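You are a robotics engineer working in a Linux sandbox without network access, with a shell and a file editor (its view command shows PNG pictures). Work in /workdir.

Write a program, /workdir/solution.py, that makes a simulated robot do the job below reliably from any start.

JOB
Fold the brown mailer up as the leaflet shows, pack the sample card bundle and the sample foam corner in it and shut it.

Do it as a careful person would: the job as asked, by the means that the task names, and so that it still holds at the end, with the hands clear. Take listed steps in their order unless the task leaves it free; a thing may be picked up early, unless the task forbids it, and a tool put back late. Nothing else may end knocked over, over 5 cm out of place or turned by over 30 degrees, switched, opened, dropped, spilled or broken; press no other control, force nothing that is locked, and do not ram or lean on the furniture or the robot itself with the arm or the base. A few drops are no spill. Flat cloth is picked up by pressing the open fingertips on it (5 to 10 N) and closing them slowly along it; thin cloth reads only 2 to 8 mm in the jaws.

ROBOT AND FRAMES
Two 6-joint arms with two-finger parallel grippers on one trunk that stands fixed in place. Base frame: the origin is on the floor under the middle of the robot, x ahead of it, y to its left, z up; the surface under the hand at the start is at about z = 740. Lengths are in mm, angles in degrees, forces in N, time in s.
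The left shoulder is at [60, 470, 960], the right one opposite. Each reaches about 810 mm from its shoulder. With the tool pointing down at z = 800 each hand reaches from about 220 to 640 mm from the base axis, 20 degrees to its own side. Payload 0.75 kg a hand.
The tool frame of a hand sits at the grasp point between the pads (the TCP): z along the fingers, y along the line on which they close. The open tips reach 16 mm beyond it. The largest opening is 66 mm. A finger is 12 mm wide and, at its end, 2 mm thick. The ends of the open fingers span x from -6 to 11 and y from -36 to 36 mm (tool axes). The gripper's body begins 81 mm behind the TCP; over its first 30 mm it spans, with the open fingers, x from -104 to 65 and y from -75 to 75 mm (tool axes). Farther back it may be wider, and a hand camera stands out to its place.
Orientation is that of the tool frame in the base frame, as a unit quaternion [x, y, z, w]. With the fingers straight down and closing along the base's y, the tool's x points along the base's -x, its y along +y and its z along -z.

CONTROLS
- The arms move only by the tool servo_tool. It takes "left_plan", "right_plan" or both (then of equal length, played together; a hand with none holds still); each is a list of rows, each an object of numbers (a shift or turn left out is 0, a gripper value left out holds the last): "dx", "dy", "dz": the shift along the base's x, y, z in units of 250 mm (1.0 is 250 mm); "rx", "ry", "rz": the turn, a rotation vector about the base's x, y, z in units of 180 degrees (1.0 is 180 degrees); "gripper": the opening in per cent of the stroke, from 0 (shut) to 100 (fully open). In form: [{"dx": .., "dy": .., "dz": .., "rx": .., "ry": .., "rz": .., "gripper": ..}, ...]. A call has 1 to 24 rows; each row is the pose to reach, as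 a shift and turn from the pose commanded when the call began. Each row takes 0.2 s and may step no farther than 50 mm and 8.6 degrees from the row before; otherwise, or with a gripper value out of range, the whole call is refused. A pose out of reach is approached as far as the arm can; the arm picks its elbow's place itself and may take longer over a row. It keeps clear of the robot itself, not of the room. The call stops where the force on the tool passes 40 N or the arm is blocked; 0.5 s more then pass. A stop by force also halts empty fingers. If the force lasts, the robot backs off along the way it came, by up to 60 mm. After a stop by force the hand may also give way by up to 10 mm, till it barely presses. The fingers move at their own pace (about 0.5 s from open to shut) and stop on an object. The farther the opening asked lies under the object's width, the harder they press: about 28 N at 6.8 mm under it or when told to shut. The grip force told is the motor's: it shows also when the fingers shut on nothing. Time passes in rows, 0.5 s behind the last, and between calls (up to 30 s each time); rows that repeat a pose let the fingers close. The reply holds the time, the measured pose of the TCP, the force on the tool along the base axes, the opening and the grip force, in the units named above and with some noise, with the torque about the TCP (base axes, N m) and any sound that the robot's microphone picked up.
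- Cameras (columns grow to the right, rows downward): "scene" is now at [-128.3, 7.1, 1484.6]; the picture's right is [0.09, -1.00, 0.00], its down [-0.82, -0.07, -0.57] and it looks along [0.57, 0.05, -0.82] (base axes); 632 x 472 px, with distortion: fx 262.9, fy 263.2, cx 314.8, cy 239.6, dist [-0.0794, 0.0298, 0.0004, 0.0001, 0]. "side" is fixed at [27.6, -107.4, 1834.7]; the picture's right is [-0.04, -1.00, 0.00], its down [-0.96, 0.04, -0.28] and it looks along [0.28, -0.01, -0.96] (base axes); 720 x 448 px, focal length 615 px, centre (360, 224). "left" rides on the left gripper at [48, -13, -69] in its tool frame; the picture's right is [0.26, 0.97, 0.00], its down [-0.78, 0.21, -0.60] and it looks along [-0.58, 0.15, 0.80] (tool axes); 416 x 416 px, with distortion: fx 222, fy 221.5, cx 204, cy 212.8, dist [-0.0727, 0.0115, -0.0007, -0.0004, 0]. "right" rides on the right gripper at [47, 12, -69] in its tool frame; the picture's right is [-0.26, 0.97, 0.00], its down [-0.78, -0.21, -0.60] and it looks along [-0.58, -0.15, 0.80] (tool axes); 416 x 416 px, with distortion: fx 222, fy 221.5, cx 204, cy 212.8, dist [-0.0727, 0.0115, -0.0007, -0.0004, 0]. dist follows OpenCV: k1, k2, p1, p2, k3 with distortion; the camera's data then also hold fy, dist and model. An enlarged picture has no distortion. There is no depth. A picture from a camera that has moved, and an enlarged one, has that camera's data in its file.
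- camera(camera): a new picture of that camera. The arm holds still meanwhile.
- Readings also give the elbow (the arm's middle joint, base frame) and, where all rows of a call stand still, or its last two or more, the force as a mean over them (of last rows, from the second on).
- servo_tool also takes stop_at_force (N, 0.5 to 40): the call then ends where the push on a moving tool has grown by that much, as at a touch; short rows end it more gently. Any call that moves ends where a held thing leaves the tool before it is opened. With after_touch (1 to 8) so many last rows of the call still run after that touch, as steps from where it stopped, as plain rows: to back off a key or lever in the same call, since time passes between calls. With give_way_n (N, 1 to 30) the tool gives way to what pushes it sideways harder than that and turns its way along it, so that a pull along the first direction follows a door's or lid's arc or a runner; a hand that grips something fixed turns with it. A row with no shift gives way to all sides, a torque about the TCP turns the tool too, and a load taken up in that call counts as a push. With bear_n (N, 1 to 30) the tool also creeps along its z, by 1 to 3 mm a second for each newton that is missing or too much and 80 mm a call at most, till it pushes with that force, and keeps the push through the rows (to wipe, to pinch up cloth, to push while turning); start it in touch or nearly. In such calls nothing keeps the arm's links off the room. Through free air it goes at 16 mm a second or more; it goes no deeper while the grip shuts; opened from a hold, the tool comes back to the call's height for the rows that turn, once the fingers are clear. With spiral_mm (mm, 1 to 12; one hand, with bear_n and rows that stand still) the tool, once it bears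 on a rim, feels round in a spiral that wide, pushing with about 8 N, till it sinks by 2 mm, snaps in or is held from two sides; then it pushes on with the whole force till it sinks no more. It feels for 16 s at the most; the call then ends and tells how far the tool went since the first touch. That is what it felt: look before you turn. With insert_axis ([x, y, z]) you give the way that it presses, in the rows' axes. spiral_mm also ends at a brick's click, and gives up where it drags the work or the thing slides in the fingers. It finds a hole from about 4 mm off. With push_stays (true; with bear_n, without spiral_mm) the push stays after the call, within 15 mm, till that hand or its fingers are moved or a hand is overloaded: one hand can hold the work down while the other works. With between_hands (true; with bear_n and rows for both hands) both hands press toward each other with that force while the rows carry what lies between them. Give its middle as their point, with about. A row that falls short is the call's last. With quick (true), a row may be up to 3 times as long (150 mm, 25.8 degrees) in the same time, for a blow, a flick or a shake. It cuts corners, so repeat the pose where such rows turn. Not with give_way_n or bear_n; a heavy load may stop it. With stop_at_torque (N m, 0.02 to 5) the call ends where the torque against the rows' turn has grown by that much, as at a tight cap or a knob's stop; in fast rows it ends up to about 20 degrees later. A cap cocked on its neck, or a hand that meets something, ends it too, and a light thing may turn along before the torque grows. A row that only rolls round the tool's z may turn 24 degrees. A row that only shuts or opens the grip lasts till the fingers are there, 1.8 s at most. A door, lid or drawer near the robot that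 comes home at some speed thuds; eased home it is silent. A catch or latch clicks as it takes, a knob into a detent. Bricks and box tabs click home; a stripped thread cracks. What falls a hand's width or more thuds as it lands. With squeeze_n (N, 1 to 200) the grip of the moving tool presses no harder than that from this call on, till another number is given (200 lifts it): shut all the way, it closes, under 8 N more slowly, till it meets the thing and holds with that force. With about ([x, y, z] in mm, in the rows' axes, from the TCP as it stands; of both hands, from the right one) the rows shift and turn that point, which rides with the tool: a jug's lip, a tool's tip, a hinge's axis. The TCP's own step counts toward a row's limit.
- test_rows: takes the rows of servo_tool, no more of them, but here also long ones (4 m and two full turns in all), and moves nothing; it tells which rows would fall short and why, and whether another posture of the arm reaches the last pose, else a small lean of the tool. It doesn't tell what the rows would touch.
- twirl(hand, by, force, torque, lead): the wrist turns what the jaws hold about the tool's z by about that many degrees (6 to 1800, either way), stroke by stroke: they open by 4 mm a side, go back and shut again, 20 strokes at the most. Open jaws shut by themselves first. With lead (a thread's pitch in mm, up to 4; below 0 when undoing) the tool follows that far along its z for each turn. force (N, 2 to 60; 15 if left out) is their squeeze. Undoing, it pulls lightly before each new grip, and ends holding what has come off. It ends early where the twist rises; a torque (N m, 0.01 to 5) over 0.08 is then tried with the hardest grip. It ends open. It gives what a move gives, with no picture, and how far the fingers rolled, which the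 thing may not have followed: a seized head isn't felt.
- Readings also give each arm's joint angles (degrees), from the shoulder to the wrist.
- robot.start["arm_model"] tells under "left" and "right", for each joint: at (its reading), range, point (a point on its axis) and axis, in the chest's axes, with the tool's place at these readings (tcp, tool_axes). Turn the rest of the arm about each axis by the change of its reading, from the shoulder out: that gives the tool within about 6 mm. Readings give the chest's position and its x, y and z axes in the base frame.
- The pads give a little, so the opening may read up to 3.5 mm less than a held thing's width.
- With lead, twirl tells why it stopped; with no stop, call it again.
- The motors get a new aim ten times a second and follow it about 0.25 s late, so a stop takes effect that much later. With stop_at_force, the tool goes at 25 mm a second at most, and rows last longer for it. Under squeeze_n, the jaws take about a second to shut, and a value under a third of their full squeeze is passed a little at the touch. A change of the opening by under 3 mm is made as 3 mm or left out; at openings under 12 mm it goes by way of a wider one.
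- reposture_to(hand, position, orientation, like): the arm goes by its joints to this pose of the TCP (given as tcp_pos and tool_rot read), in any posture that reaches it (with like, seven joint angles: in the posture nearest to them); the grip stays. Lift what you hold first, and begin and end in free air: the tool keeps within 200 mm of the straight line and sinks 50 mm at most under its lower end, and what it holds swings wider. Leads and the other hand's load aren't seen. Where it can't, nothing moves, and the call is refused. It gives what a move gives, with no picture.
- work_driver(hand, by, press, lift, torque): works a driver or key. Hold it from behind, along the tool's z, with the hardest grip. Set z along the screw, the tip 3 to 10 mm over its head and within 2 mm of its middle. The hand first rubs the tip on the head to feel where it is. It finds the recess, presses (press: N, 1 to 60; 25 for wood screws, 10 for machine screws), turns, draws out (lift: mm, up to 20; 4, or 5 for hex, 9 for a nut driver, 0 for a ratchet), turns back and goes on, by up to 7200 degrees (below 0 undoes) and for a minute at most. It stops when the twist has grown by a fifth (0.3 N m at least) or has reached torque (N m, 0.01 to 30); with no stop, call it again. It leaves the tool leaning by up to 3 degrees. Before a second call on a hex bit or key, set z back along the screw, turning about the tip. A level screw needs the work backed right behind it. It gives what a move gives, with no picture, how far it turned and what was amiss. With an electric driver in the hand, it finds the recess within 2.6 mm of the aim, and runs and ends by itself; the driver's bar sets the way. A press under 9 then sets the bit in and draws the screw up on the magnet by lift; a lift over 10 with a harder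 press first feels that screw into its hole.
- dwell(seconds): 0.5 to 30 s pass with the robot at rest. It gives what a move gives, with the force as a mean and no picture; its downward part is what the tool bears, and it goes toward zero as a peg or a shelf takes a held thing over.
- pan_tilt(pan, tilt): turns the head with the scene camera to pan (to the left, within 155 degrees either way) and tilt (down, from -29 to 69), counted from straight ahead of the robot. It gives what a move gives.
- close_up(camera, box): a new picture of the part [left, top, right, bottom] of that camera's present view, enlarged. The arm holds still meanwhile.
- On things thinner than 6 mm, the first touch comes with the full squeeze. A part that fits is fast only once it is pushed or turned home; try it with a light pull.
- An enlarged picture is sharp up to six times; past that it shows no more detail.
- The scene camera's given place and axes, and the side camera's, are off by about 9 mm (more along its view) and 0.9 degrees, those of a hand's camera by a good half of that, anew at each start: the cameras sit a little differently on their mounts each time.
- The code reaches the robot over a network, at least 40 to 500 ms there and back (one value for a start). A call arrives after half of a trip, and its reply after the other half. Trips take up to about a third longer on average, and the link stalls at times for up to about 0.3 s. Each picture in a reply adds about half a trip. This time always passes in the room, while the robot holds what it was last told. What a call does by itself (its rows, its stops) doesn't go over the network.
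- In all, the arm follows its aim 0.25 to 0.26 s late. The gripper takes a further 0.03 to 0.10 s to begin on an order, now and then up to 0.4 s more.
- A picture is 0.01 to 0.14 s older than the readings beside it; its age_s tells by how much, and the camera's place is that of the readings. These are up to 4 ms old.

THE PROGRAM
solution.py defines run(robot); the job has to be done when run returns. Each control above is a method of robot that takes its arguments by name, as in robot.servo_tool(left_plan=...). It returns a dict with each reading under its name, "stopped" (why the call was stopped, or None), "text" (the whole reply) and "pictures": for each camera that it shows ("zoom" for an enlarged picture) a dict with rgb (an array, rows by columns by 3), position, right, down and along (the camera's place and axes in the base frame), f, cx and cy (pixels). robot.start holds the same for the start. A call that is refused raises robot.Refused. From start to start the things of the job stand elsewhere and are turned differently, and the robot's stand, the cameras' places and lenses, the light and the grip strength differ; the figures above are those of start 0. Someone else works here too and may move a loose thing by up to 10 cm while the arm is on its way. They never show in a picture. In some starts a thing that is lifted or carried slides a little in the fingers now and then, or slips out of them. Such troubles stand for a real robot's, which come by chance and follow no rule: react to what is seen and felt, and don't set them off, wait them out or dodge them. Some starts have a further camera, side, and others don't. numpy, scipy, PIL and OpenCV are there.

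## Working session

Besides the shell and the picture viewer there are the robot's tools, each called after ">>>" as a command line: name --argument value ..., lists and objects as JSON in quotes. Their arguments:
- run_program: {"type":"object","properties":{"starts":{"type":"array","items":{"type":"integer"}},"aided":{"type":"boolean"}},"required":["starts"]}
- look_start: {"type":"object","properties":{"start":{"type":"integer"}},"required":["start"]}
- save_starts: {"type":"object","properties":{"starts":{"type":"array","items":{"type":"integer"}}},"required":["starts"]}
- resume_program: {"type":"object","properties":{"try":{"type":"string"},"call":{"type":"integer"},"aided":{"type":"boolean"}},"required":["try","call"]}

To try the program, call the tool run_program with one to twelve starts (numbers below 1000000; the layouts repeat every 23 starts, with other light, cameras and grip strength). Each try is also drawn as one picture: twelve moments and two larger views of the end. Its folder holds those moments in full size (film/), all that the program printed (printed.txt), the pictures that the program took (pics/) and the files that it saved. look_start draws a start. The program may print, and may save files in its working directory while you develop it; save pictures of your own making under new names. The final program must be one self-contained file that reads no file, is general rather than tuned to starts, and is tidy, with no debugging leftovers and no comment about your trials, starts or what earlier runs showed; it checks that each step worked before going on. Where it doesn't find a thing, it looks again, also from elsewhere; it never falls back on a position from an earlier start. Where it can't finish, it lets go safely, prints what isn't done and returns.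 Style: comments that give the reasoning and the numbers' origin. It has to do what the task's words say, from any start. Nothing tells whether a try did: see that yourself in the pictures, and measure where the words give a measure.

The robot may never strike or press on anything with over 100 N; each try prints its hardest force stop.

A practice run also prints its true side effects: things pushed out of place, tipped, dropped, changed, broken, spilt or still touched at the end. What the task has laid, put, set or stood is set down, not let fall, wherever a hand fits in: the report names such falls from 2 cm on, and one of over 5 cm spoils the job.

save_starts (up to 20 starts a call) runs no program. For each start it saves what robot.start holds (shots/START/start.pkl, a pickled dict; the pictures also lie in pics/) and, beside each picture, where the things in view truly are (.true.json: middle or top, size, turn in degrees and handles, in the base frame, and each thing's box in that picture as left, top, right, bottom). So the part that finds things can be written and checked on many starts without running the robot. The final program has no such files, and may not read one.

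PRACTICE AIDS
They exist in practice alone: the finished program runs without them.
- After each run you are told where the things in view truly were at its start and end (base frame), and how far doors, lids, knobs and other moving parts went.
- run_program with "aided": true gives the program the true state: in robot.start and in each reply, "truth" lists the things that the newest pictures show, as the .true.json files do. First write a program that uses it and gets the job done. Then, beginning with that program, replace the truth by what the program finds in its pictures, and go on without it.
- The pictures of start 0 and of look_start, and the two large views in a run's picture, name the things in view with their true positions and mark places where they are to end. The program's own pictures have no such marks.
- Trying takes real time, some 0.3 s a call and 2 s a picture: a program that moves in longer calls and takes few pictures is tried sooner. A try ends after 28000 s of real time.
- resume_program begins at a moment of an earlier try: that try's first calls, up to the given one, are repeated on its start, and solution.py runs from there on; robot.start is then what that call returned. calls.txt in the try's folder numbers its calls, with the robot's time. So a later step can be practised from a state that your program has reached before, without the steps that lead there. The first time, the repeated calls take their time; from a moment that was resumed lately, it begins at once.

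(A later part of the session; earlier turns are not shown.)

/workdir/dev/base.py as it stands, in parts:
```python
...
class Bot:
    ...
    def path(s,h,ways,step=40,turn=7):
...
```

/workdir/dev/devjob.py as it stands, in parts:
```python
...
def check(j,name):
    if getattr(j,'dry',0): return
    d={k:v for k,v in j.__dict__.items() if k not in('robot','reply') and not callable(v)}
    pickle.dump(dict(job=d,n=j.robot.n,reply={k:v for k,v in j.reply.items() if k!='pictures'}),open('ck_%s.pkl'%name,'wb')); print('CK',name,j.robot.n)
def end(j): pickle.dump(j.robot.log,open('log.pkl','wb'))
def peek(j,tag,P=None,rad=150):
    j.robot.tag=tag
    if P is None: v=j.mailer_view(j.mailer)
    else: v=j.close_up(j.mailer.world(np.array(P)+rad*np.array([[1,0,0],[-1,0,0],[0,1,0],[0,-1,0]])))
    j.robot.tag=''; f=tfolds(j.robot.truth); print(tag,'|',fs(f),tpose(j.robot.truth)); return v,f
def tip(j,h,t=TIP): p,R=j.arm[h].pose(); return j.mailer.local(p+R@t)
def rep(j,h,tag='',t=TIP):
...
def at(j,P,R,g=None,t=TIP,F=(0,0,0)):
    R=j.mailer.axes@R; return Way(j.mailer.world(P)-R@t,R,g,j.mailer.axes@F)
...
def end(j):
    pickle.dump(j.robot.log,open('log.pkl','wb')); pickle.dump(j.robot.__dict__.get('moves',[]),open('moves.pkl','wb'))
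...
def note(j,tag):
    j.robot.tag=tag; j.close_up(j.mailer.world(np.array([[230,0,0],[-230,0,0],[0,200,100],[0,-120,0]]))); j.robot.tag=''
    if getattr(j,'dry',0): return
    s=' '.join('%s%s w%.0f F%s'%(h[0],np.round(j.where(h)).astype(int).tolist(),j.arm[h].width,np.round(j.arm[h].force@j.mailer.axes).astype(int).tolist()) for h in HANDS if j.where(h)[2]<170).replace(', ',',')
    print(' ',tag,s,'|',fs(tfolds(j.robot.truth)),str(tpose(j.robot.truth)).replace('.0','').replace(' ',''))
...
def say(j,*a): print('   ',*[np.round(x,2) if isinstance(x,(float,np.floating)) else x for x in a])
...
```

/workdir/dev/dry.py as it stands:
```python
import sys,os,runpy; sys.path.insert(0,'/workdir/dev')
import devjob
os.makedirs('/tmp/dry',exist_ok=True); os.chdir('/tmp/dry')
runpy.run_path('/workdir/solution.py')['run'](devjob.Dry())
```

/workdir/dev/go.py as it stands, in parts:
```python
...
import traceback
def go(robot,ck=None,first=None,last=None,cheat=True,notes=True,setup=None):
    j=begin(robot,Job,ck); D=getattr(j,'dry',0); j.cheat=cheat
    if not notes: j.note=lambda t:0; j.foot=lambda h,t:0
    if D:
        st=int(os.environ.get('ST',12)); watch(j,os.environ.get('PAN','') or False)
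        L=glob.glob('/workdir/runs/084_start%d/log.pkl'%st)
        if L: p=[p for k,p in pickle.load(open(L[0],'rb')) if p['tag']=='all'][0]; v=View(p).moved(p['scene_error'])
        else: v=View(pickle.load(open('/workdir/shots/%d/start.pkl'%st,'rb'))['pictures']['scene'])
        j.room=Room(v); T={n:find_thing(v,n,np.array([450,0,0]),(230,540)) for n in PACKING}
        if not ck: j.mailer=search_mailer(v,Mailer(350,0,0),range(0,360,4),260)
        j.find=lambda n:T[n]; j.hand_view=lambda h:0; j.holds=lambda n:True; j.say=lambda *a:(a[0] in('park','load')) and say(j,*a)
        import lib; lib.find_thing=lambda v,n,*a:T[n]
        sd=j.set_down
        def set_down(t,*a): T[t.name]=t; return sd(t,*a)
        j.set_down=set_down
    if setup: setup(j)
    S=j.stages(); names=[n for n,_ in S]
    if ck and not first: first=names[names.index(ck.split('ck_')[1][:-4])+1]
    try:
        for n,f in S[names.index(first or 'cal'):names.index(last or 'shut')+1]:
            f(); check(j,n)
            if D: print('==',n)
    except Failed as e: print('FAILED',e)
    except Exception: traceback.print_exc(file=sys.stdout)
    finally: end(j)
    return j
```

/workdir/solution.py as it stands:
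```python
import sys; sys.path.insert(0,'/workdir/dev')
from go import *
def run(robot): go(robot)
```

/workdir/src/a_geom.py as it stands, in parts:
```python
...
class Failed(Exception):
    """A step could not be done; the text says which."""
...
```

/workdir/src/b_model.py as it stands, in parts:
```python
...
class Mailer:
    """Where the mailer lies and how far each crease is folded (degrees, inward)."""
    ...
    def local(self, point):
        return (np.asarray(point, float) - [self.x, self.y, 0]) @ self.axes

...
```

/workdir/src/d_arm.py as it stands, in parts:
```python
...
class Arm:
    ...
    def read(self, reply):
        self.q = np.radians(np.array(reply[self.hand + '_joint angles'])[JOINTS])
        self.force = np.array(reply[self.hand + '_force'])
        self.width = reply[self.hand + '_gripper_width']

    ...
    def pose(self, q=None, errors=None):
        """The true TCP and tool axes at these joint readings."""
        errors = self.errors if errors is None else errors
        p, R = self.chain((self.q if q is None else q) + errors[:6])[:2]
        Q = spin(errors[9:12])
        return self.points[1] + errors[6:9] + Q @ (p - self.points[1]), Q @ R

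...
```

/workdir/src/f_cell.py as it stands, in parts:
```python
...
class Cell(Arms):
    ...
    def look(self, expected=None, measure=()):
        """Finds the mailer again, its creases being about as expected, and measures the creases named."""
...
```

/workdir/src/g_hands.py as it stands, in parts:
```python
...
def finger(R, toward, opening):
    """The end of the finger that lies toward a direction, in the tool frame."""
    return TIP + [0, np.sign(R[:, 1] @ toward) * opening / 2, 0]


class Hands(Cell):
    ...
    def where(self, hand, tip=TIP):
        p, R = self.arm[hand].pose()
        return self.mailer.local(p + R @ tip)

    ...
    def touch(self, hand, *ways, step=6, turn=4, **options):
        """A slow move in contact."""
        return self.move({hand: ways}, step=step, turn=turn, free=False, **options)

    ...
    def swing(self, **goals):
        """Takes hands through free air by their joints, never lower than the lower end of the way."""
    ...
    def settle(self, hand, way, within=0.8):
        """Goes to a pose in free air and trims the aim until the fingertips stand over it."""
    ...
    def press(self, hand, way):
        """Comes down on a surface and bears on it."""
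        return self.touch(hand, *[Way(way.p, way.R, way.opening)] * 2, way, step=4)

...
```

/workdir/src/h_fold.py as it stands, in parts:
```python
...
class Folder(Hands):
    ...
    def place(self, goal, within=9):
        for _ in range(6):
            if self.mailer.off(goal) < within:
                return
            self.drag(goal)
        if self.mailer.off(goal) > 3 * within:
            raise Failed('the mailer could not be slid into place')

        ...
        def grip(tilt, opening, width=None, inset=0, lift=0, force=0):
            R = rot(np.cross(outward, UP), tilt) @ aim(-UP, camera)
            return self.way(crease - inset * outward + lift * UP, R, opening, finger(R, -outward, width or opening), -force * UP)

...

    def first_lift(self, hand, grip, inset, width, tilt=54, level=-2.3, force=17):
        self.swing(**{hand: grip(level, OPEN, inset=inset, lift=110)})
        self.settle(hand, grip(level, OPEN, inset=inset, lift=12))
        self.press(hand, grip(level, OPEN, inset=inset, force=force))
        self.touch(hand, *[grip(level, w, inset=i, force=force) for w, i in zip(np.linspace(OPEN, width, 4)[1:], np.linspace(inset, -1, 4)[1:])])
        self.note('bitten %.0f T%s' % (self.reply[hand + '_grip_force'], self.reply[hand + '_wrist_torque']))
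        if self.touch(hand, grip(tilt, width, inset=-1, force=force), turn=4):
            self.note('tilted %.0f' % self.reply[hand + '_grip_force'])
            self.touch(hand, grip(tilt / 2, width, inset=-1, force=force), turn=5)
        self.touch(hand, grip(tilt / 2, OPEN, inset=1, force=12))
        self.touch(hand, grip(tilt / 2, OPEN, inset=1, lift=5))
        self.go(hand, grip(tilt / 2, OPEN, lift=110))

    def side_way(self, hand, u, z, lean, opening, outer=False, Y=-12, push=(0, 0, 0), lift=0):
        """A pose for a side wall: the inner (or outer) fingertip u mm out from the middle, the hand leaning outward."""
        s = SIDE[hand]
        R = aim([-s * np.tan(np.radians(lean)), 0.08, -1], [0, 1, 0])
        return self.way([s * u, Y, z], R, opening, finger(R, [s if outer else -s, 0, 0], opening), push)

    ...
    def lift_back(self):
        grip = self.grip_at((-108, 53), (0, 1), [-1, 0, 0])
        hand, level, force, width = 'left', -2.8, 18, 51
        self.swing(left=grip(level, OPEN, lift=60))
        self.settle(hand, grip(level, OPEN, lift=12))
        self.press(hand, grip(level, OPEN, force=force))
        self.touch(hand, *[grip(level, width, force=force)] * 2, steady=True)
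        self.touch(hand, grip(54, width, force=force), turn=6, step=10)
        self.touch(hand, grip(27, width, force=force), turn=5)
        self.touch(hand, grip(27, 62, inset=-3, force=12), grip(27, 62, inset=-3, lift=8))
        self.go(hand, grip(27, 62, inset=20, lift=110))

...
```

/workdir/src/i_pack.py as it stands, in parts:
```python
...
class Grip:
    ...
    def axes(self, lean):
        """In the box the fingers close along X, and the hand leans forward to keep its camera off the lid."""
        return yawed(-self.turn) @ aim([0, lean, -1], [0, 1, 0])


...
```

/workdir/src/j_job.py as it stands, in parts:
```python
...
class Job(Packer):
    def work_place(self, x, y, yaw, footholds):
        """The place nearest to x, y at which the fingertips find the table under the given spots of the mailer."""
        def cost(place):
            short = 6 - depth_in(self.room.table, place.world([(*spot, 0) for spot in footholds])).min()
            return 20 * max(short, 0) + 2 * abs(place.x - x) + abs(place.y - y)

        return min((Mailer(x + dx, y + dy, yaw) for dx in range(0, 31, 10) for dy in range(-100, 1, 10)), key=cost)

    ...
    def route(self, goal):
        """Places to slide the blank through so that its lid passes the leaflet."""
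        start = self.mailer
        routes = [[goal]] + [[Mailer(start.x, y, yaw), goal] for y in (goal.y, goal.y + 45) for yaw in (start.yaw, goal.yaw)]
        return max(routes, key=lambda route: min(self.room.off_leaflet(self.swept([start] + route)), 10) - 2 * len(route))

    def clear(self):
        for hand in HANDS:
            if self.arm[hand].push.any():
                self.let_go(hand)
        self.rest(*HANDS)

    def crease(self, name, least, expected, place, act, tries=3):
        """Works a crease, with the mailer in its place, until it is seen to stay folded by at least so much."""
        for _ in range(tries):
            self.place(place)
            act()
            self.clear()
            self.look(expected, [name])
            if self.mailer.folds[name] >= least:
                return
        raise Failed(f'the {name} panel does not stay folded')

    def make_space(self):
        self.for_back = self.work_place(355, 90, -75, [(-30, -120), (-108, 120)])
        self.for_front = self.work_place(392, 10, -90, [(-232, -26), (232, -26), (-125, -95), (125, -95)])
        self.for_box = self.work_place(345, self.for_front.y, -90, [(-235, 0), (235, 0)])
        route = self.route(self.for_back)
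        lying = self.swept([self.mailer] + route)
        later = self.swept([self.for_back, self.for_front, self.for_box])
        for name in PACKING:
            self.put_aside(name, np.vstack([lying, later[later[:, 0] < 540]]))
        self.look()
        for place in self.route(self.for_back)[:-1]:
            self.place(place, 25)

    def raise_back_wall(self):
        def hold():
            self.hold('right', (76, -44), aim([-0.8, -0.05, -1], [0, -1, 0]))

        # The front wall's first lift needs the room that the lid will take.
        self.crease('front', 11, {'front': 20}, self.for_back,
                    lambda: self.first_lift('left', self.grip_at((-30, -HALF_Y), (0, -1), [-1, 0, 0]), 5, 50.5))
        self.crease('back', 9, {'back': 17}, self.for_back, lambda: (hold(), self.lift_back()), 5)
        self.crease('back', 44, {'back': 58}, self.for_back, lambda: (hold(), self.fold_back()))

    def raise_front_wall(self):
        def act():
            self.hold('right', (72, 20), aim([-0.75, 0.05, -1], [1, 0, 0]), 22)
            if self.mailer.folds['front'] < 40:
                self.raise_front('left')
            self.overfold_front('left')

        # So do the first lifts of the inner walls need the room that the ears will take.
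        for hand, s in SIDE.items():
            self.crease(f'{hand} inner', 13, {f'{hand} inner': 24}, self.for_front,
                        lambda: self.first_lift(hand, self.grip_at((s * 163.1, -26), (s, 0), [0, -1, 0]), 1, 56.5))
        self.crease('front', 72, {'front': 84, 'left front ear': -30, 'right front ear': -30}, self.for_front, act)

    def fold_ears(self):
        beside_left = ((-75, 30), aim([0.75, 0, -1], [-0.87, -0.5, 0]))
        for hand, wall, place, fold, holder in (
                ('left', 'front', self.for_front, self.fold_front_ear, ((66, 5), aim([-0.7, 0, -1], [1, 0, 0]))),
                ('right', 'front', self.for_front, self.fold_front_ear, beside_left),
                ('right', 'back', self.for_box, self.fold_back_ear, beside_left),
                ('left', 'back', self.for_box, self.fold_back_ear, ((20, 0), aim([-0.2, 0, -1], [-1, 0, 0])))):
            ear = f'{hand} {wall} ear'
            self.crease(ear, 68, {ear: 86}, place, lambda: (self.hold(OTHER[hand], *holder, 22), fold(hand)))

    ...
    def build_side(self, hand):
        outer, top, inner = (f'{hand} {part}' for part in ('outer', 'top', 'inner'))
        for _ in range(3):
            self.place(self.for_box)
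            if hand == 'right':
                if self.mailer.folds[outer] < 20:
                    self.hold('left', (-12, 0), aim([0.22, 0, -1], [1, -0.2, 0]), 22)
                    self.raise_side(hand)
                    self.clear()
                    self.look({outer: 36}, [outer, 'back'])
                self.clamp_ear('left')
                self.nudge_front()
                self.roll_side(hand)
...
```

```bash
cd /workdir; python3 - <<'E'
p='src/j_job.py'; s=open(p).read()
s=s.replace("self.work_place(392, 10, -90,","self.work_place(395, 10, -90,")
s=s.replace("        route = self.route(self.for_back)\n","        self.for_ears = Mailer(self.for_box.x - 7, self.for_box.y, -94)\n        route = self.route(self.for_back)\n")
s=s.replace("'back', self.for_box, self.fold_back_ear","'back', self.for_ears, self.fold_back_ear")
s=s.replace("            self.place(self.for_box)\n            if hand == 'right':","            self.place(self.for_front)\n            if hand == 'right':")
open(p,'w').write(s)
p='dev/go.py'; s=open(p).read()
s=s.replace("    if not notes:","    out=sys.stdout\n    if not D: sys.stdout=open('notes.txt','w',buffering=1)\n    if not notes:")
s=s.replace("except Failed as e: print('FAILED',e)","except Failed as e: print('FAILED',e); print('FAILED',e,file=out)")
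s=s.replace("traceback.print_exc(file=sys.stdout)","traceback.print_exc(file=out)").replace("finally: end(j)","finally: sys.stdout=out; end(j)")
open(p,'w').write(s)
E
ST=2 python3 dev/dry.py | grep -v arms=
```

```text
== cal
    park card bundle 7.25 [370. 440.   0.] -0.3
== space
   ! place:69 drag:57 r leaflet=8(d405);
   ! shift:51 go:22 r leaflet=8(d405);
   ! press:85 touch:26 l deck=8(rail);
   ! fold_back:183 go:22 l lim=7(j1);
   ! fold_back:184 touch:26 l lim=6(j1);
   ! fold_back:185 touch:26 l lim=3(j1);
== back
   ! first_lift:89 touch:26 l lim=8(j1);
   ! first_lift:89 touch:26 r lim=4(j1);
   ! first_lift:91 touch:26 r lim=8(j1);
   ! overfold_front:212 go:22 l deck=-1(rail);
== front
   ! fold_front_ear:237 touch:26 r lim=6(j1);
   ! fold_front_ear:239 touch:26 r lim=8(j1);
== ears
   ! build_side:122 seat_side:161 l q5=0;
== right
   ! build_side:122 seat_side:144 r q5=0;
   ! build_side:122 seat_side:161 r q5=1;
== left
    load card bundle 8.32
    load foam corner 12.44
== packed
== wings
== shut
```

>>> run_program --starts '[2,17,5]' --aided true

```text
start 2: the program ran to its end; ended at 207 s after 138 calls; force stops 0; side effects: none; picture: runs/087_start2/film.png
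truly, at the start (base frame, mm): brown mailer middle [254.0, -22.0, 741.0], turned -71.0 degrees; sample card bundle middle [280.0, 314.0, 748.0], turned 172.0 degrees; brown mailer inside top [257.0, -21.0, 743.0], turned -71.0 degrees; sample foam corner middle [371.0, -319.0, 748.0], turned 179.0 degrees; brown mailer right inner wall middle [315.0, -207.0, 741.0], turned to 0.0 degrees (shut 90.0, open 0.0); brown mailer right back ear middle [372.0, -104.0, 741.0], turned to 0.0 degrees (shut 90.0, open 0.0); brown mailer right wall top middle [304.0, -174.0, 741.0], turned to 0.0 degrees (shut 90.0, open 0.0); brown mailer left back ear middle [299.0, 114.0, 741.0], turned to 0.0 degrees (shut 90.0, open 0.0); brown mailer right outer wall middle [293.0, -141.0, 741.0], turned to -0.0 degrees (shut 90.0, open 0.0); brown mailer left lid wing middle [386.0, 133.0, 741.0], turned to 0.0 degrees (shut 90.0, open 0.0); brown mailer right lid wing middle [453.0, -67.0, 741.0], turned to 0.0 degrees (shut 90.0, open 0.0); brown mailer left outer wall middle [214.0, 96.0, 741.0], turned to -0.0 degrees (shut 90.0, open 0.0); brown mailer left wall top middle [203.0, 129.0, 741.0], turned to 0.0 degrees (shut 90.0, open 0.0); brown mailer left inner wall middle [192.0, 162.0, 741.0], turned to 0.0 degrees (shut 90.0, open 0.0); mailer leaflet middle [581.0, -322.0, 873.0], turned -94.0 degrees; brown mailer back wall middle [337.0, 6.0, 741.0], turned to -0.0 degrees (shut 90.0, open 0.0)
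truly, at the end (base frame, mm): brown mailer middle [361.0, 85.0, 742.0], turned -73.0 degrees; sample card bundle middle [368.0, 443.0, 748.0], turned 150.0 degrees; brown mailer inside top [365.0, 87.0, 743.0], turned -73.0 degrees; sample foam corner middle [371.0, -319.0, 748.0], turned 179.0 degrees; brown mailer left inner wall middle [302.0, 271.0, 742.0], turned to 0.0 degrees (shut 90.0, open 0.0); brown mailer left wall top middle [313.0, 238.0, 742.0], turned to 0.2 degrees (shut 90.0, open 0.0); brown mailer left outer wall middle [323.0, 205.0, 742.0], turned to 0.0 degrees (shut 90.0, open 0.0); brown mailer left back ear middle [409.0, 221.0, 742.0], turned to 0.0 degrees (shut 90.0, open 0.0); mailer leaflet middle [581.0, -322.0, 873.0], turned -94.0 degrees; brown mailer left front ear middle [244.0, 169.0, 742.0], turned to 0.1 degrees (shut 90.0, open 0.0); brown mailer left lid wing middle [496.0, 238.0, 742.0], turned to 0.1 degrees (shut 90.0, open 0.0); brown mailer back wall middle [445.0, 112.0, 742.0], turned to -0.0 degrees (shut 90.0, open 0.0); brown mailer right inner wall middle [419.0, -100.0, 742.0], turned to 0.0 degrees (shut 90.0, open 0.0); brown mailer front wall middle [277.0, 59.0, 742.0], turned to 0.0 degrees (shut 90.0, open 0.0); brown mailer lid middle [527.0, 138.0, 741.0], turned to 0.0 degrees (shut 90.0, open 0.0); brown mailer right front ear middle [313.0, -50.0, 742.0], turned to 0.0 degrees (shut 90.0, open 0.0)
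truly, parts that move: brown mailer right inner wall turns from 90 (shut) to 0 (open) degrees: 0 at the start, 0 to 0.1 on the way, 0 at the end; brown mailer right back ear turns from 90 (shut) to 0 (open) degrees: 0 at the start, 0 to 0 on the way, 0 at the end; brown mailer right wall top turns from 90 (shut) to 0 (open) degrees: 0 at the start, -0.1 to 0 on the way, -0 at the end; brown mailer left back ear turns from 90 (shut) to 0 (open) degrees: 0 at the start, 0 to 0 on the way, 0 at the end; brown mailer right outer wall turns from 90 (shut) to 0 (open) degrees: -0 at the start, -0 to 0.1 on the way, 0.1 at the end; brown mailer left lid wing turns from 90 (shut) to 0 (open) degrees: 0 at the start, 0 to 0.1 on the way, 0.1 at the end; brown mailer right lid wing turns from 90 (shut) to 0 (open) degrees: 0 at the start, 0 to 0 on the way, 0 at the end; brown mailer left outer wall turns from 90 (shut) to 0 (open) degrees: -0 at the start, -0 to -0 on the way, 0 at the end
FAILED the front panel does not stay folded

start 17: the program ran to its end; ended at 297 s after 158 calls; force stops 0; side effects: none; picture: runs/087_start17/film.png
truly, at the start (base frame, mm): brown mailer middle [248.0, 89.0, 741.0], turned -111.0 degrees; sample card bundle middle [371.0, 436.0, 748.0], turned 152.0 degrees; brown mailer inside top [251.0, 88.0, 743.0], turned -111.0 degrees; sample foam corner middle [351.0, -303.0, 748.0], turned -146.0 degrees; brown mailer right lid wing middle [374.0, -71.0, 741.0], turned to 0.0 degrees (shut 90.0, open 0.0); brown mailer right back ear middle [289.0, -49.0, 741.0], turned to 0.0 degrees (shut 90.0, open 0.0); brown mailer lid middle [411.0, 28.0, 741.0], turned to -0.0 degrees (shut 90.0, open 0.0); brown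 mailer back wall middle [330.0, 58.0, 741.0], turned to -0.0 degrees (shut 90.0, open 0.0); brown mailer tuck flap middle [489.0, -1.0, 741.0], turned to -0.0 degrees (shut 90.0, open 0.0); brown mailer right outer wall middle [204.0, -28.0, 741.0], turned to -0.0 degrees (shut 90.0, open 0.0); brown mailer left inner wall middle [316.0, 271.0, 741.0], turned to 0.0 degrees (shut 90.0, open 0.0); brown mailer right wall top middle [192.0, -61.0, 741.0], turned to 0.0 degrees (shut 90.0, open 0.0); brown mailer left lid wing middle [448.0, 126.0, 741.0], turned to 0.0 degrees (shut 90.0, open 0.0); brown mailer left back ear middle [369.0, 166.0, 741.0], turned to 0.0 degrees (shut 90.0, open 0.0); brown mailer left wall top middle [304.0, 239.0, 741.0], turned to 0.0 degrees (shut 90.0, open 0.0); brown mailer right inner wall middle [180.0, -93.0, 741.0], turned to 0.0 degrees (shut 90.0, open 0.0)
truly, at the end (base frame, mm): brown mailer middle [365.0, 96.0, 742.0], turned -76.0 degrees; sample card bundle middle [371.0, 436.0, 748.0], turned 152.0 degrees; brown mailer inside top [369.0, 97.0, 743.0], turned -76.0 degrees; sample foam corner middle [351.0, -303.0, 748.0], turned -146.0 degrees; brown mailer left inner wall middle [318.0, 284.0, 742.0], turned to 0.0 degrees (shut 90.0, open 0.0); brown mailer left wall top middle [326.0, 251.0, 742.0], turned to 0.3 degrees (shut 90.0, open 0.0); brown mailer left outer wall middle [335.0, 217.0, 742.0], turned to 0.0 degrees (shut 90.0, open 0.0); brown mailer left back ear middle [421.0, 229.0, 742.0], turned to 0.2 degrees (shut 90.0, open 0.0); brown mailer left front ear middle [253.0, 187.0, 742.0], turned to 0.1 degrees (shut 90.0, open 0.0); brown mailer left lid wing middle [509.0, 241.0, 742.0], turned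 to 0.1 degrees (shut 90.0, open 0.0); mailer leaflet middle [600.0, -225.0, 873.0], turned -93.0 degrees; brown mailer back wall middle [450.0, 118.0, 742.0], turned to -0.0 degrees (shut 90.0, open 0.0); brown mailer front wall middle [280.0, 75.0, 742.0], turned to 0.0 degrees (shut 90.0, open 0.0); brown mailer right inner wall middle [412.0, -92.0, 742.0], turned to 0.1 degrees (shut 90.0, open 0.0); brown mailer lid middle [534.0, 138.0, 742.0], turned to 0.0 degrees (shut 90.0, open 0.0); brown mailer right wall top middle [404.0, -59.0, 742.0], turned to -0.1 degrees (shut 90.0, open 0.0)
truly, parts that move: brown mailer right lid wing turns from 90 (shut) to 0 (open) degrees: 0 at the start, 0 to 0.1 on the way, 0.1 at the end; brown mailer right back ear turns from 90 (shut) to 0 (open) degrees: 0 at the start, -0.1 to 0 on the way, 0 at the end; brown mailer lid turns from 90 (shut) to 0 (open) degrees: -0 at the start, -0 to -0 on the way, 0 at the end; brown mailer back wall turns from 90 (shut) to 0 (open) degrees: -0 at the start, -0 to -0 on the way, -0 at the end; brown mailer tuck flap turns from 90 (shut) to 0 (open) degrees: -0 at the start, -0 to -0 on the way, 0 at the end; brown mailer right outer wall turns from 90 (shut) to 0 (open) degrees: -0 at the start, -0 to 0.1 on the way, 0 at the end; brown mailer left inner wall turns from 90 (shut) to 0 (open) degrees: 0 at the start, 0 to 0 on the way, 0 at the end; brown mailer right wall top turns from 90 (shut) to 0 (open) degrees: 0 at the start, -0.1 to 0 on the way, -0.1 at the end
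FAILED the front panel does not stay folded

start 5: the program ran to its end; ended at 221 s after 152 calls; force stops 2, the hardest at 40 N; side effects: none; picture: runs/087_start5/film.png
truly, at the start (base frame, mm): brown mailer middle [347.0, -48.0, 741.0], turned -77.0 degrees; sample card bundle middle [448.0, 329.0, 748.0], turned -13.0 degrees; brown mailer inside top [351.0, -47.0, 743.0], turned -77.0 degrees; sample foam corner middle [416.0, -348.0, 748.0], turned -65.0 degrees; brown mailer right wall top middle [382.0, -204.0, 741.0], turned to 0.0 degrees (shut 90.0, open 0.0); brown mailer right outer wall middle [375.0, -170.0, 741.0], turned to -0.0 degrees (shut 90.0, open 0.0); brown mailer right inner wall middle [390.0, -237.0, 741.0], turned to 0.0 degrees (shut 90.0, open 0.0); brown mailer right back ear middle [457.0, -141.0, 741.0], turned to 0.0 degrees (shut 90.0, open 0.0); brown mailer right front ear middle [288.0, -179.0, 741.0], turned to -0.0 degrees (shut 90.0, open 0.0); brown mailer left wall top middle [313.0, 108.0, 741.0], turned to 0.0 degrees (shut 90.0, open 0.0); brown mailer right lid wing middle [541.0, -112.0, 741.0], turned to 0.0 degrees (shut 90.0, open 0.0); brown mailer left inner wall middle [305.0, 142.0, 741.0], turned to 0.0 degrees (shut 90.0, open 0.0); brown mailer back wall middle [433.0, -29.0, 741.0], turned to -0.0 degrees (shut 90.0, open 0.0); brown mailer left outer wall middle [320.0, 74.0, 741.0], turned to -0.0 degrees (shut 90.0, open 0.0); brown mailer left back ear middle [407.0, 83.0, 741.0], turned to 0.0 degrees (shut 90.0, open 0.0); brown mailer front wall middle [262.0, -67.0, 741.0], turned to 0.0 degrees (shut 90.0, open 0.0)
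truly, at the end (base frame, mm): brown mailer middle [367.0, 90.0, 742.0], turned -76.0 degrees; sample card bundle middle [446.0, 430.0, 748.0], turned -32.0 degrees; brown mailer inside top [371.0, 91.0, 743.0], turned -76.0 degrees; sample foam corner middle [416.0, -348.0, 748.0], turned -65.0 degrees; brown mailer left inner wall middle [319.0, 278.0, 743.0], turned to -0.1 degrees (shut 90.0, open 0.0); brown mailer left wall top middle [328.0, 245.0, 742.0], turned to 0.1 degrees (shut 90.0, open 0.0); brown mailer left outer wall middle [336.0, 211.0, 742.0], turned to 0.5 degrees (shut 90.0, open 0.0); brown mailer left back ear middle [423.0, 223.0, 742.0], turned to 0.0 degrees (shut 90.0, open 0.0); brown mailer left front ear middle [255.0, 181.0, 744.0], turned to 0.1 degrees (shut 90.0, open 0.0); brown mailer left lid wing middle [511.0, 235.0, 742.0], turned to 0.0 degrees (shut 90.0, open 0.0); brown mailer back wall middle [452.0, 112.0, 742.0], turned to -0.4 degrees (shut 90.0, open 0.0); brown mailer right inner wall middle [414.0, -98.0, 743.0], turned to 0.0 degrees (shut 90.0, open 0.0); brown mailer front wall middle [282.0, 69.0, 745.0], turned to 5.9 degrees (shut 90.0, open 0.0); brown mailer lid middle [536.0, 133.0, 742.0], turned to -0.0 degrees (shut 90.0, open 0.0); brown mailer right wall top middle [406.0, -65.0, 742.0], turned to -0.0 degrees (shut 90.0, open 0.0); brown mailer right front ear middle [311.0, -42.0, 744.0], turned to 0.1 degrees (shut 90.0, open 0.0)
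truly, parts that move: brown mailer right wall top turns from 90 (shut) to 0 (open) degrees: 0 at the start, -0.1 to 0 on the way, -0 at the end; brown mailer right outer wall turns from 90 (shut) to 0 (open) degrees: -0 at the start, -0 to 0.7 on the way, 0.5 at the end; brown mailer right inner wall turns from 90 (shut) to 0 (open) degrees: 0 at the start, 0 to 0.1 on the way, 0 at the end; brown mailer right back ear turns from 90 (shut) to 0 (open) degrees: 0 at the start, 0 to 0 on the way, 0 at the end; brown mailer right front ear turns from 90 (shut) to 0 (open) degrees: -0 at the start, -0 to 0.1 on the way, 0.1 at the end; brown mailer left wall top turns from 90 (shut) to 0 (open) degrees: 0 at the start, 0 to 0.2 on the way, 0.1 at the end; brown mailer right lid wing turns from 90 (shut) to 0 (open) degrees: 0 at the start, 0 to 0 on the way, 0 at the end; brown mailer left inner wall turns from 90 (shut) to 0 (open) degrees: 0 at the start, -0.1 to 0 on the way, -0.1 at the end
FAILED the front panel does not stay folded
```

```bash
cd /workdir; for s in 2 17 5; do echo == $s; cut -c1-170 runs/087_start$s/notes.txt; done; grep -A3 -i "bitten" runs/042_start12/printed.txt | cut -c1-170 | head -8
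```

```text
== 2
CK cal 49
    park card bundle 7.91 [370. 440.   0.] -0.3
    pick card bundle [-2. -2.  0.] 1.0 0.82
    gripped 49.3 [-310.7  126.9    2.8]
    down 49.3 [-402.7  253.4    6.3]
#74 look 258 -22 -72 (+4 +0 -1 t0)  
CK space 74
#84 look 354 73 -74 (+4 +0 +0 t0)  
#94 look 360 85 -73 (+5 +1 -0 t0)  
  bitten 1 T[0.03, 0.77, 0.1] l[-27,-93,4] w51 F[-2,-4,27] |  [356,83,-73,0]
  tilted 0 l[-26,-81,24] w47 F[1,-2,21] |  [356,83,-73,0]
#110 look 362 85 -73 (+5 +1 +0 t0) front=-4/0 
  bitten 0 T[-0.19, 0.66, -0.01] l[-28,-91,4] w50 F[-5,-3,26] |  [357,84,-73,0]
  tilted 0 l[-27,-78,24] w46 F[-1,-2,21] |  [357,84,-73,0]
#124 look 363 85 -73 (+4 +1 +0 t0) front=-4/0 
  bitten 2 T[-0.2, 0.68, 0.06] l[-30,-92,4] w51 F[-3,-5,24] |  [359,85,-73,0]
  tilted 0 l[-28,-80,24] w47 F[0,-2,20] |  [359,85,-73,0]
#138 look 366 86 -73 (+5 +1 +0 t0) front=-4/0 
FAILED the front panel does not stay folded
== 17
CK cal 49
    park foam corner 10 [ 370. -360.    0.] 0.28
    pick foam corner [-2. -1.  0.] 0.0 0.54
    park foam corner 10 [ 370. -360.    0.] 0.28
    pick foam corner [-2.  0.  0.] 0.0 0.55
    park foam corner 10 [ 370. -360.    0.] 0.28
    pick foam corner [-2. -1.  0.] 0.0 0.56
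    park foam corner 10 [ 370. -360.    0.] 0.28
    pick foam corner [-2. -1.  0.] 0.0 0.55
#84 look 252 89 -110 (+4 +0 +1 t0)  
#94 look 255 141 -78 (+4 +0 +0 t0)  
CK space 94
#104 look 357 100 -76 (+4 +0 +1 t0)  
#114 look 361 96 -76 (+4 +0 +0 t0)  
  bitten 1 T[-0.11, 0.68, 0.05] l[-31,-92,4] w50 F[-5,-4,25] |  [357,96,-76,0]
  tilted 0 l[-28,-80,24] w47 F[-1,-3,21] |  [357,96,-76,0]
#130 look 363 97 -76 (+4 +1 +0 t0) front=-4/0 
  bitten 2 T[-0.15, 0.69, 0.0] l[-30,-91,4] w51 F[-6,-5,27] |  [360,96,-76,0]
  tilted 0 l[-28,-79,25] w47 F[-3,-3,23] |  [360,96,-76,0]
#143 look 366 97 -76 (+5 +1 +0 t0) front=-4/0 
  bitten 2 T[-0.19, 0.77, -0.01] l[-32,-91,4] w51 F[-7,-5,29] |  [362,96,-76,0]
  tilted 0 l[-30,-79,24] w47 F[-4,-4,23] |  [362,96,-76,0]
#158 look 369 97 -76 (+4 +1 +0 t0) front=-4/0 
FAILED the front panel does not stay folded
== 5
CK cal 49
    park card bundle 10 [450. 440.   0.] 0.28
    pick card bundle [ 1. 12.  0.] -1.0 0.68
    gripped 49.2 [-355.   185.7    4.3]
    down 49.5 [-452.1  205.4    3.9]
#73 look 350 -48 -77 (+3 -0 +0 t0)  
#85 look 356 113 -75 (+1 -0 +1 t0)  
CK space 85
#95 look 359 91 -76 (+1 +0 +1 t0)  
  bitten 2 T[-0.12, 0.91, -0.07] l[-32,-92,5] w51 F[-9,-5,32] |  [359,91,-77,0]
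  tilted 0 l[-31,-79,24] w46 F[-5,-3,23] |  [359,91,-77,0]
#110 look 363 90 -76 (+1 -0 +1 t0) front=-1/0 
STOP 114 stopped in row 9 (left hand): the force on the tool passed its limit at 40 N (the readings are from after the stop); the commanded pose is now the measured one
  bitten 22 T[0.4, -0.87, 0.33] l[-32,-86,3] w61 F[-4,-4,29] |  [364,90,-77,0]
STOP 118 stopped in row 9 (left hand): the force on the tool passed its limit at 40 N (the readings are from after the stop); the commanded pose is now the measured one
#126 look 369 92 -77 (+1 -0 +0 t0) front=3/6 
#136 look 356 89 -75 (+0 -0 +1 t0)  
  bitten 3 T[-0.01, 0.63, -0.1] l[-32,-92,5] w51 F[-6,-5,19] | front=3 [355,89,-76,3]
  tilted 0 l[-29,-80,25] w48 F[-6,-5,13] | front=3 [355,89,-76,3]
#152 look 368 90 -75 (+1 +0 +1 t0) front=3/6 
FAILED the front panel does not stay folded
  bitten 13 T[-0.63, -0.07, -0.14] l[-194,2,2] w61 F[-4,-3,21] |  [387,131,-88,0]
  tilted 10 l[-181,3,29] w58 F[-1,-1,24] | li=56 [387,131,-88,0]
  bitten 25 T[0.16, -0.81, 0.26] l[-31,-87,3] w58 F[-5,-6,25] | li=25 [388,131,-88,0]
  tilted 24 l[-30,-72,31] w58 F[-7,-4,29] | front=56 li=25 [388,131,-88,0]
look | front=24 li=25 [388.0, 131.0, -88.0, 0] fit 392 130 -88.7 n293 0.85
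CK lifts 76
  bitten 9 T[-0.06, 0.4, -0.02] l[-106,88,3] w54 F[2,6,12] | front=24 li=25 [389,130,-88,0]
  tilted 0 l[-106,73,23] w48 F[0,-3,23] | front=24 li=25 [389,130,-87,0]
```

```bash
cd /workdir; python3 - <<'E'
p='src/h_fold.py'; s=open(p).read()
a=s.index('    def first_lift'); b=s.index('    def side_way')
s=s[:a]+'''    def land(self, hand, grip, inset, force):
        """Stands the inner fingertip on its spot with the outer one just off the table; returns that tilt.

        The board is 3 mm thick, which is less than 3 degrees across the open hand, so the level is found by touch.
        """
        inward = self.mailer.axes.T @ (grip(0, OPEN, inset=1).p - grip(0, OPEN).p)
        spot = self.mailer.local(grip(0, OPEN, inset=inset).p + grip(0, OPEN).R @ TIP) + OPEN / 2 * inward

        def tips():
            R = self.arm[hand].pose()[1]
            return [self.where(hand, finger(R, self.mailer.axes @ inward * s, OPEN)) for s in (1, -1)]

        self.swing(**{hand: grip(-2, OPEN, inset=inset, lift=100)})
        self.settle(hand, grip(2, OPEN, inset=inset, lift=12))
        self.press(hand, grip(2, OPEN, inset=inset, force=force))
        board = tips()[0]
        self.say('inner', board - spot, tips()[1][2], self.reply[hand + '_wrist_torque'], self.arm[hand].force)
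        self.touch(hand, grip(-6.5, OPEN, inset=inset, force=force))
        wanted = np.degrees((tips()[1][2] - board[2]) / OPEN) + 1.0
        self.say('outer', tips()[0] - spot, tips()[1][2], self.reply[hand + '_wrist_torque'], self.arm[hand].force, wanted)
        level, miss = wanted, (spot - board) @ inward
        for _ in range(3):
            self.arm[hand].trim = self.arm[hand].trim + self.mailer.axes @ inward * miss
            self.touch(hand, grip(level + 1, OPEN, inset=inset, lift=8))
            self.press(hand, grip(level, OPEN, inset=inset, force=force))
            inner, outer = tips()
            miss, tilt = (spot - inner) @ inward, np.degrees((outer[2] - inner[2]) / OPEN)
            self.say('landed', inner - spot, tilt, self.reply[hand + '_wrist_torque'], self.arm[hand].force)
            level += wanted - tilt
            if abs(miss) < 1.8:
                break
        return level

    def first_lift(self, hand, grip, width, force=15):
        level = self.land(hand, grip, 1, force)
        self.touch(hand, *[grip(level, w, inset=1, force=force) for w in np.linspace(OPEN, width, 4)])
        self.note('bitten %.0f T%s' % (self.reply[hand + '_grip_force'], self.reply[hand + '_wrist_torque']))
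        held = self.arm[hand].width
        if self.touch(hand, grip(54, width, held, force=force), turn=4):
            self.note('tilted %.0f' % self.reply[hand + '_grip_force'])
            self.touch(hand, grip(27, width, held, force=force), turn=5)
        self.touch(hand, grip(27, OPEN, inset=1, force=10))
        self.touch(hand, grip(27, OPEN, inset=1, lift=5))
        self.go(hand, grip(27, OPEN, lift=110))

'''+s[b:]
a=s.index("        hand, level, force, width = 'left', -2.8"); b=s.index("        self.touch(hand, *[grip(level, width, force=force)] * 2, steady=True)")
s=s[:a]+"        hand, force, width = 'left', 18, 51\n        level = self.land(hand, grip, 0, force)\n"+s[b:]
s=s.replace("        self.touch(hand, grip(54, width, force=force), turn=6, step=10)\n","        self.note('bitten %.0f T%s' % (self.reply[hand + '_grip_force'], self.reply[hand + '_wrist_torque']))\n        self.touch(hand, grip(54, width, force=force), turn=6, step=10)\n        self.note('tilted')\n")
open(p,'w').write(s)
p='src/j_job.py'; s=open(p).read()
s=s.replace("[-1, 0, 0]), 5, 50.5))","[-1, 0, 0]), 55))").replace("[0, -1, 0]), 1, 56.5))","[0, -1, 0]), 56.5))")
s=s.replace('''        for _ in range(tries):
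            self.place(place)
            act()
            self.clear()
            self.look(expected, [name])
            if self.mailer.folds[name] >= least:
                return
        raise Failed(f'the {name} panel does not stay folded')''','''        while self.mailer.folds[name] < least:
            if tries == 0:
                raise Failed(f'the {name} panel does not stay folded')
            tries -= 1
            self.place(place)
            act()
            self.clear()
            self.look(expected, [name])''')
open(p,'w').write(s)
p='dev/devjob.py'; s=open(p).read()
s=s.replace("    pickle.dump(dict(job=d,","    o=d['overview'].at(d['overview'].position,d['overview'].axes); d['overview']=o\n    for v in [o]+[a.mount for a in j.arm.values() if hasattr(a,'mount')]:\n        for k in ('rgb','bright','brown','robot'): v.__dict__.pop(k,None)\n        v.data={k:x for k,x in v.data.items() if k!='rgb'}\n    pickle.dump(dict(job=d,")
s=s.replace("; print('CK',name,j.robot.n)","; isinstance(name,str) and print('CK',name,j.robot.n)")
s=s.replace("    return v\nCell.look","    check(j,j.robot.n)\n    return v\nCell.look")
open(p,'w').write(s)
p='dev/go.py'; s=open(p).read()
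s=s.replace("def go(robot,ck=None,first=None,last=None,cheat=True,notes=True,setup=None):\n","def go(robot,ck=None,first=None,last=None,cheat=True,notes=True,setup=None):\n    if ck: ck='/workdir/runs/%s/ck_%s.pkl'%tuple(ck.split(':'))\n")
open(p,'w').write(s)
E
cat > dev/mk.sh <<'E'
#!/bin/bash
# mk.sh "args of go"
printf "import sys; sys.path.insert(0,'/workdir/dev')\nfrom go import *\ndef run(robot): go(robot,$1)\n" > /workdir/solution.py
E
cat > dev/n.sh <<'E'
#!/bin/bash
# notes of the last run, or of run $1; $2 = width
d=$(ls -d /workdir/runs/${1:-}* | tail -1); cut -c1-${2:-175} $d/notes.txt | sed 's/ (the readings are from after the stop)//; s/; the commanded pose is now the measured one//'
E
chmod +x dev/*.sh; dev/mk.sh "'087_start2:space',last='front'"; ST=2 python3 dev/dry.py | tail -4
```

```text
   ! raise_front:231 touch:26 arms=2(d405/d405);
   ! overfold_front:244 go:22 l deck=-1(rail);
   ! overfold_front:247 touch:26 arms=13(d405/d405);
== front
```

>>> resume_program --try "087_start2" --call 74 --aided true

```text
start 2: the program ran to its end; ended at 662 s after 302 calls; force stops 1, the hardest at 40 N; side effects: none; picture: runs/088_start2/film.png
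truly, at the start (base frame, mm): brown mailer middle [254.0, -22.0, 741.0], turned -71.0 degrees; sample card bundle middle [280.0, 314.0, 748.0], turned 172.0 degrees; brown mailer inside top [257.0, -21.0, 743.0], turned -71.0 degrees; sample foam corner middle [371.0, -319.0, 748.0], turned 179.0 degrees; brown mailer right inner wall middle [315.0, -207.0, 741.0], turned to 0.0 degrees (shut 90.0, open 0.0); brown mailer right back ear middle [372.0, -104.0, 741.0], turned to 0.0 degrees (shut 90.0, open 0.0); brown mailer right wall top middle [304.0, -174.0, 741.0], turned to 0.0 degrees (shut 90.0, open 0.0); brown mailer left back ear middle [299.0, 114.0, 741.0], turned to 0.0 degrees (shut 90.0, open 0.0); brown mailer right outer wall middle [293.0, -141.0, 741.0], turned to -0.0 degrees (shut 90.0, open 0.0); brown mailer left lid wing middle [386.0, 133.0, 741.0], turned to 0.0 degrees (shut 90.0, open 0.0); brown mailer right lid wing middle [453.0, -67.0, 741.0], turned to 0.0 degrees (shut 90.0, open 0.0); brown mailer left outer wall middle [214.0, 96.0, 741.0], turned to -0.0 degrees (shut 90.0, open 0.0); brown mailer left wall top middle [203.0, 129.0, 741.0], turned to 0.0 degrees (shut 90.0, open 0.0); brown mailer left inner wall middle [192.0, 162.0, 741.0], turned to 0.0 degrees (shut 90.0, open 0.0); mailer leaflet middle [581.0, -322.0, 873.0], turned -94.0 degrees; brown mailer back wall middle [337.0, 6.0, 741.0], turned to -0.0 degrees (shut 90.0, open 0.0)
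truly, at the end (base frame, mm): brown mailer middle [309.0, 66.0, 741.0], turned -58.0 degrees; sample card bundle middle [368.0, 443.0, 748.0], turned 150.0 degrees; brown mailer inside top [312.0, 68.0, 743.0], turned -58.0 degrees; sample foam corner middle [371.0, -319.0, 748.0], turned 179.0 degrees; brown mailer left lid wing middle [382.0, 237.0, 809.0], turned to 1.4 degrees (shut 90.0, open 0.0); brown mailer left back ear middle [317.0, 207.0, 757.0], turned to -1.5 degrees (shut 90.0, open 0.0); brown mailer left inner wall middle [205.0, 230.0, 742.0], turned to 0.1 degrees (shut 90.0, open 0.0); brown mailer tuck flap middle [493.0, 183.0, 860.0], turned to 0.0 degrees (shut 90.0, open 0.0); brown mailer left wall top middle [223.0, 201.0, 742.0], turned to 0.2 degrees (shut 90.0, open 0.0); mailer leaflet middle [581.0, -322.0, 873.0], turned -94.0 degrees; brown mailer lid middle [438.0, 148.0, 809.0], turned to 6.8 degrees (shut 90.0, open 0.0); brown mailer left outer wall middle [242.0, 172.0, 742.0], turned to 0.0 degrees (shut 90.0, open 0.0); brown mailer back wall middle [380.0, 111.0, 758.0], turned to 31.6 degrees (shut 90.0, open 0.0); brown mailer right front ear middle [299.0, -77.0, 751.0], turned to -0.5 degrees (shut 90.0, open 0.0); brown mailer right inner wall middle [413.0, -98.0, 742.0], turned to 0.0 degrees (shut 90.0, open 0.0); brown mailer right wall top middle [395.0, -69.0, 742.0], turned to -0.0 degrees (shut 90.0, open 0.0)
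truly, parts that move: brown mailer right inner wall turns from 90 (shut) to 0 (open) degrees: 0 at the start, 0 to 0.3 on the way, 0 at the end; brown mailer right back ear turns from 90 (shut) to 0 (open) degrees: 0 at the start, -0.1 to 0.4 on the way, -0.1 at the end; brown mailer right wall top turns from 90 (shut) to 0 (open) degrees: 0 at the start, -0.1 to 0.2 on the way, -0 at the end; brown mailer left back ear turns from 90 (shut) to 0 (open) degrees: 0 at the start, -2.9 to 6.4 on the way, -1.5 at the end; brown mailer right outer wall turns from 90 (shut) to 0 (open) degrees: -0 at the start, -0 to 1.8 on the way, 0 at the end; brown mailer left lid wing turns from 90 (shut) to 0 (open) degrees: 0 at the start, -0.2 to 4.8 on the way, 1.4 at the end; brown mailer right lid wing turns from 90 (shut) to 0 (open) degrees: 0 at the start, 0 to 0.1 on the way, 0.1 at the end; brown mailer left outer wall turns from 90 (shut) to 0 (open) degrees: -0 at the start, -1.2 to 0.6 on the way, 0 at the end
FAILED the mailer could not be slid into place
```

```bash
cd /workdir; dev/n.sh
```

```text
#84 look 354 74 -74 (+5 +1 +0 t0)  
#94 look 361 84 -73 (+5 +1 -0 t0)  
    inner [-0.1 -0.2 -0.5] 5.81 [0.31, -0.61, 0.07] [-1.2  0.6 20.2]
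    outer [ 0.3 -0.8  3.1] 0.18 [-0.21, 1.12, -0.2] [-2.6  6.  34.2] -1.92
    landed [-0.   1.3 -0.7] -2.34 [0.3, -0.62, -0.01] [ 0.4 -0.3 20.6]
STOP 101 stopped in row 4 (left hand): the force on the tool passed its limit at 40 N
  bitten 0 T[-0.03, 0.01, 0.01] l[-29,-89,2] w59 F[0,-1,0] |  [360,84,-74,0]
  tilted 0 l[-28,-76,26] w53 F[2,-1,16] |  [359,84,-73,0]
#113 look 364 86 -74 (+5 +1 +0 t0) front=-4/0 
    inner [ 1.6  0.9 -0.4] 5.74 [0.3, -0.52, 0.08] [-1.2 -1.5 19.4]
    outer [ 1.3 -0.1  3.7] 0.58 [-0.09, 0.75, -0.03] [-1.3  1.5 21.8] -1.64
    landed [ 0.8  1.4 -0.4] -2.06 [0.33, -0.64, 0.02] [ 0.2 -0.2 19.9]
  bitten 15 T[0.36, -0.63, 0.16] l[-30,-88,3] w60 F[-5,-2,22] |  [361,85,-74,0]
  tilted 10 l[-28,-75,30] w59 F[-3,-1,21] | front=56 [361,85,-74,0]
#130 look 365 86 -74 (+5 +1 +0 t0) front=20/23 
    inner [-0.2 -0.2 -0. ] 6.28 [-0.18, 0.74, -0.15] [ 1.5 -0.4 23.8]
    outer [-0.2  1.1  4.1] 0.92 [0.44, -0.78, 0.12] [-5.8  3.8 26.9] -1.65
    landed [ 0.5 -0.6 -0.7] -1.72 [-0.17, 0.68, 0.06] [ 1.6 -2.2 21.9]
  bitten 15 T[-0.1, 0.7, -0.16] l[-108,85,3] w57 F[3,5,23] r[76,-44,4] w0 F[-2,2,25] | front=23 [360,85,-74,0]
  tilted l[-110,71,24] w48 F[1,2,22] r[75,-44,4] w0 F[-1,3,24] | front=23 lbe=5 [359,85,-73,0]
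#150 look 361 84 -72 (+4 +0 -0 t0) back=2/-0 
    inner [-0.4 -0.9 -0.7] 5.62 [-0.17, 0.64, -0.12] [ 0.5  0.7 22.8]
    outer [-0.   0.6  3.5] 0.7 [0.45, -0.77, 0.16] [-6.   4.5 27.8] -1.23
    landed [ 2.  -0.3 -0.5] -1.3 [-0.23, 0.61, 0.03] [ 2.3 -3.1 21. ]
  bitten 18 T[-0.09, 0.67, -0.2] l[-106,85,4] w58 F[4,4,23] r[75,-43,4] w0 F[-3,3,23] | front=23 [357,84,-72,0]
  tilted l[-109,71,24] w48 F[2,3,18] r[75,-43,4] w0 F[-3,3,24] | front=23 lbe=5 [355,84,-71,0]
#171 look 357 83 -71 (+4 +0 +0 t0) back=2/-0 
#181 look 361 84 -73 (+4 +1 -0 t0)  
    inner [-0.2 -0.4 -0.4] 5.92 [-0.22, 0.89, -0.1] [ 1.8  0.  26. ]
    outer [-0.4  1.1  3.9] 0.56 [0.47, -0.85, 0.1] [-7.   4.7 28. ] -1.66
    landed [ 1.2  0.3 -0.4] -1.59 [-0.2, 0.65, 0.03] [ 2.1 -2.1 22.5]
  bitten 15 T[-0.11, 0.71, 0.0] l[-106,85,3] w57 F[3,4,24] r[76,-45,4] w0 F[0,2,26] | front=23 [356,83,-73,0]
  tilted l[-109,72,23] w48 F[4,3,17] r[76,-45,4] w0 F[-1,1,26] | front=23 lbe=6 [355,83,-72,0]
#201 look 358 84 -72 (+4 +1 +0 t0) back=2/0 
#211 look 361 85 -73 (+5 +0 -0 t0)  
    inner [ 1.9  1.  -0.1] 6.46 [-0.23, 0.68, -0.1] [ 1.7 -0.7 23.4]
    outer [1.9 1.5 3.3] 0.19 [0.43, -0.75, 0.07] [-5.5  3.5 26.2] -2.23
    landed [ 4.4 -2.  -0.7] -2.31 [-0.2, 0.76, 0.12] [ 1.5 -1.2 22.8]
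    landed [ 3.   1.1 -0.7] -2.25 [-0.22, 0.84, 0.1] [ 1.9 -1.3 25.1]
  bitten 15 T[-0.11, 0.75, -0.18] l[-105,86,3] w57 F[2,4,24] r[77,-43,4] w0 F[-2,4,24] | front=23 [356,85,-73,0]
  tilted l[-107,72,24] w48 F[3,3,19] r[76,-43,4] w0 F[-3,4,25] | front=23 lbe=4 [355,85,-73,0]
#235 look 357 84 -72 (+4 +0 -0 t0) back=3/0 
#245 look 360 84 -73 (+5 +1 +0 t0)  
    inner [-1.   0.6 -0.7] 5.54 [-0.19, 0.94, -0.16] [ 0.3  2.7 28.9]
    outer [-1.2  1.5  3.5] 0.24 [0.51, -0.82, 0.11] [-7.1  5.1 29.8] -1.66
    landed [ 0.4 -1.5 -0.9] -1.88 [-0.22, 0.84, -0.11] [ 1.9 -2.8 25.1]
  bitten 17 T[-0.14, 0.7, -0.17] l[-108,85,3] w58 F[4,4,23] r[74,-44,4] w0 F[-1,2,24] | front=23 [354,83,-73,0]
  tilted l[-109,71,23] w46 F[5,3,17] r[74,-44,4] w0 F[-2,2,24] | back=30 front=23 [354,83,-72,0]
#265 look 357 84 -71 (+5 +1 -1 t13) back=-1/14 
#275 look 357 83 -73 (+4 +1 +0 t0)  
#285 look 359 84 -73 (+4 +0 -0 t0)  
  over l[-49,14,30] w0 F[0,4,0] r[74,-48,4] w0 F[2,-3,27] | back=91 front=19 lid=8 [317,85,-52,0]
#304 look 321 85 -52 (+5 +2 +0 t0) back=42/40 ~ flap=10/0
#316 look 313 68 -57 (+4 +1 -0 t0)  
#328 look 313 67 -57 (+4 +1 -0 t0)  
#340 look 312 66 -58 (+4 +2 -0 t0)  
#352 look 312 66 -58 (+4 +1 -0 t0)  
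#364 look 313 67 -58 (+4 +1 +0 t0)  
#376 look 314 67 -58 (+5 +1 +0 t0)  
FAILED the mailer could not be slid into place
```

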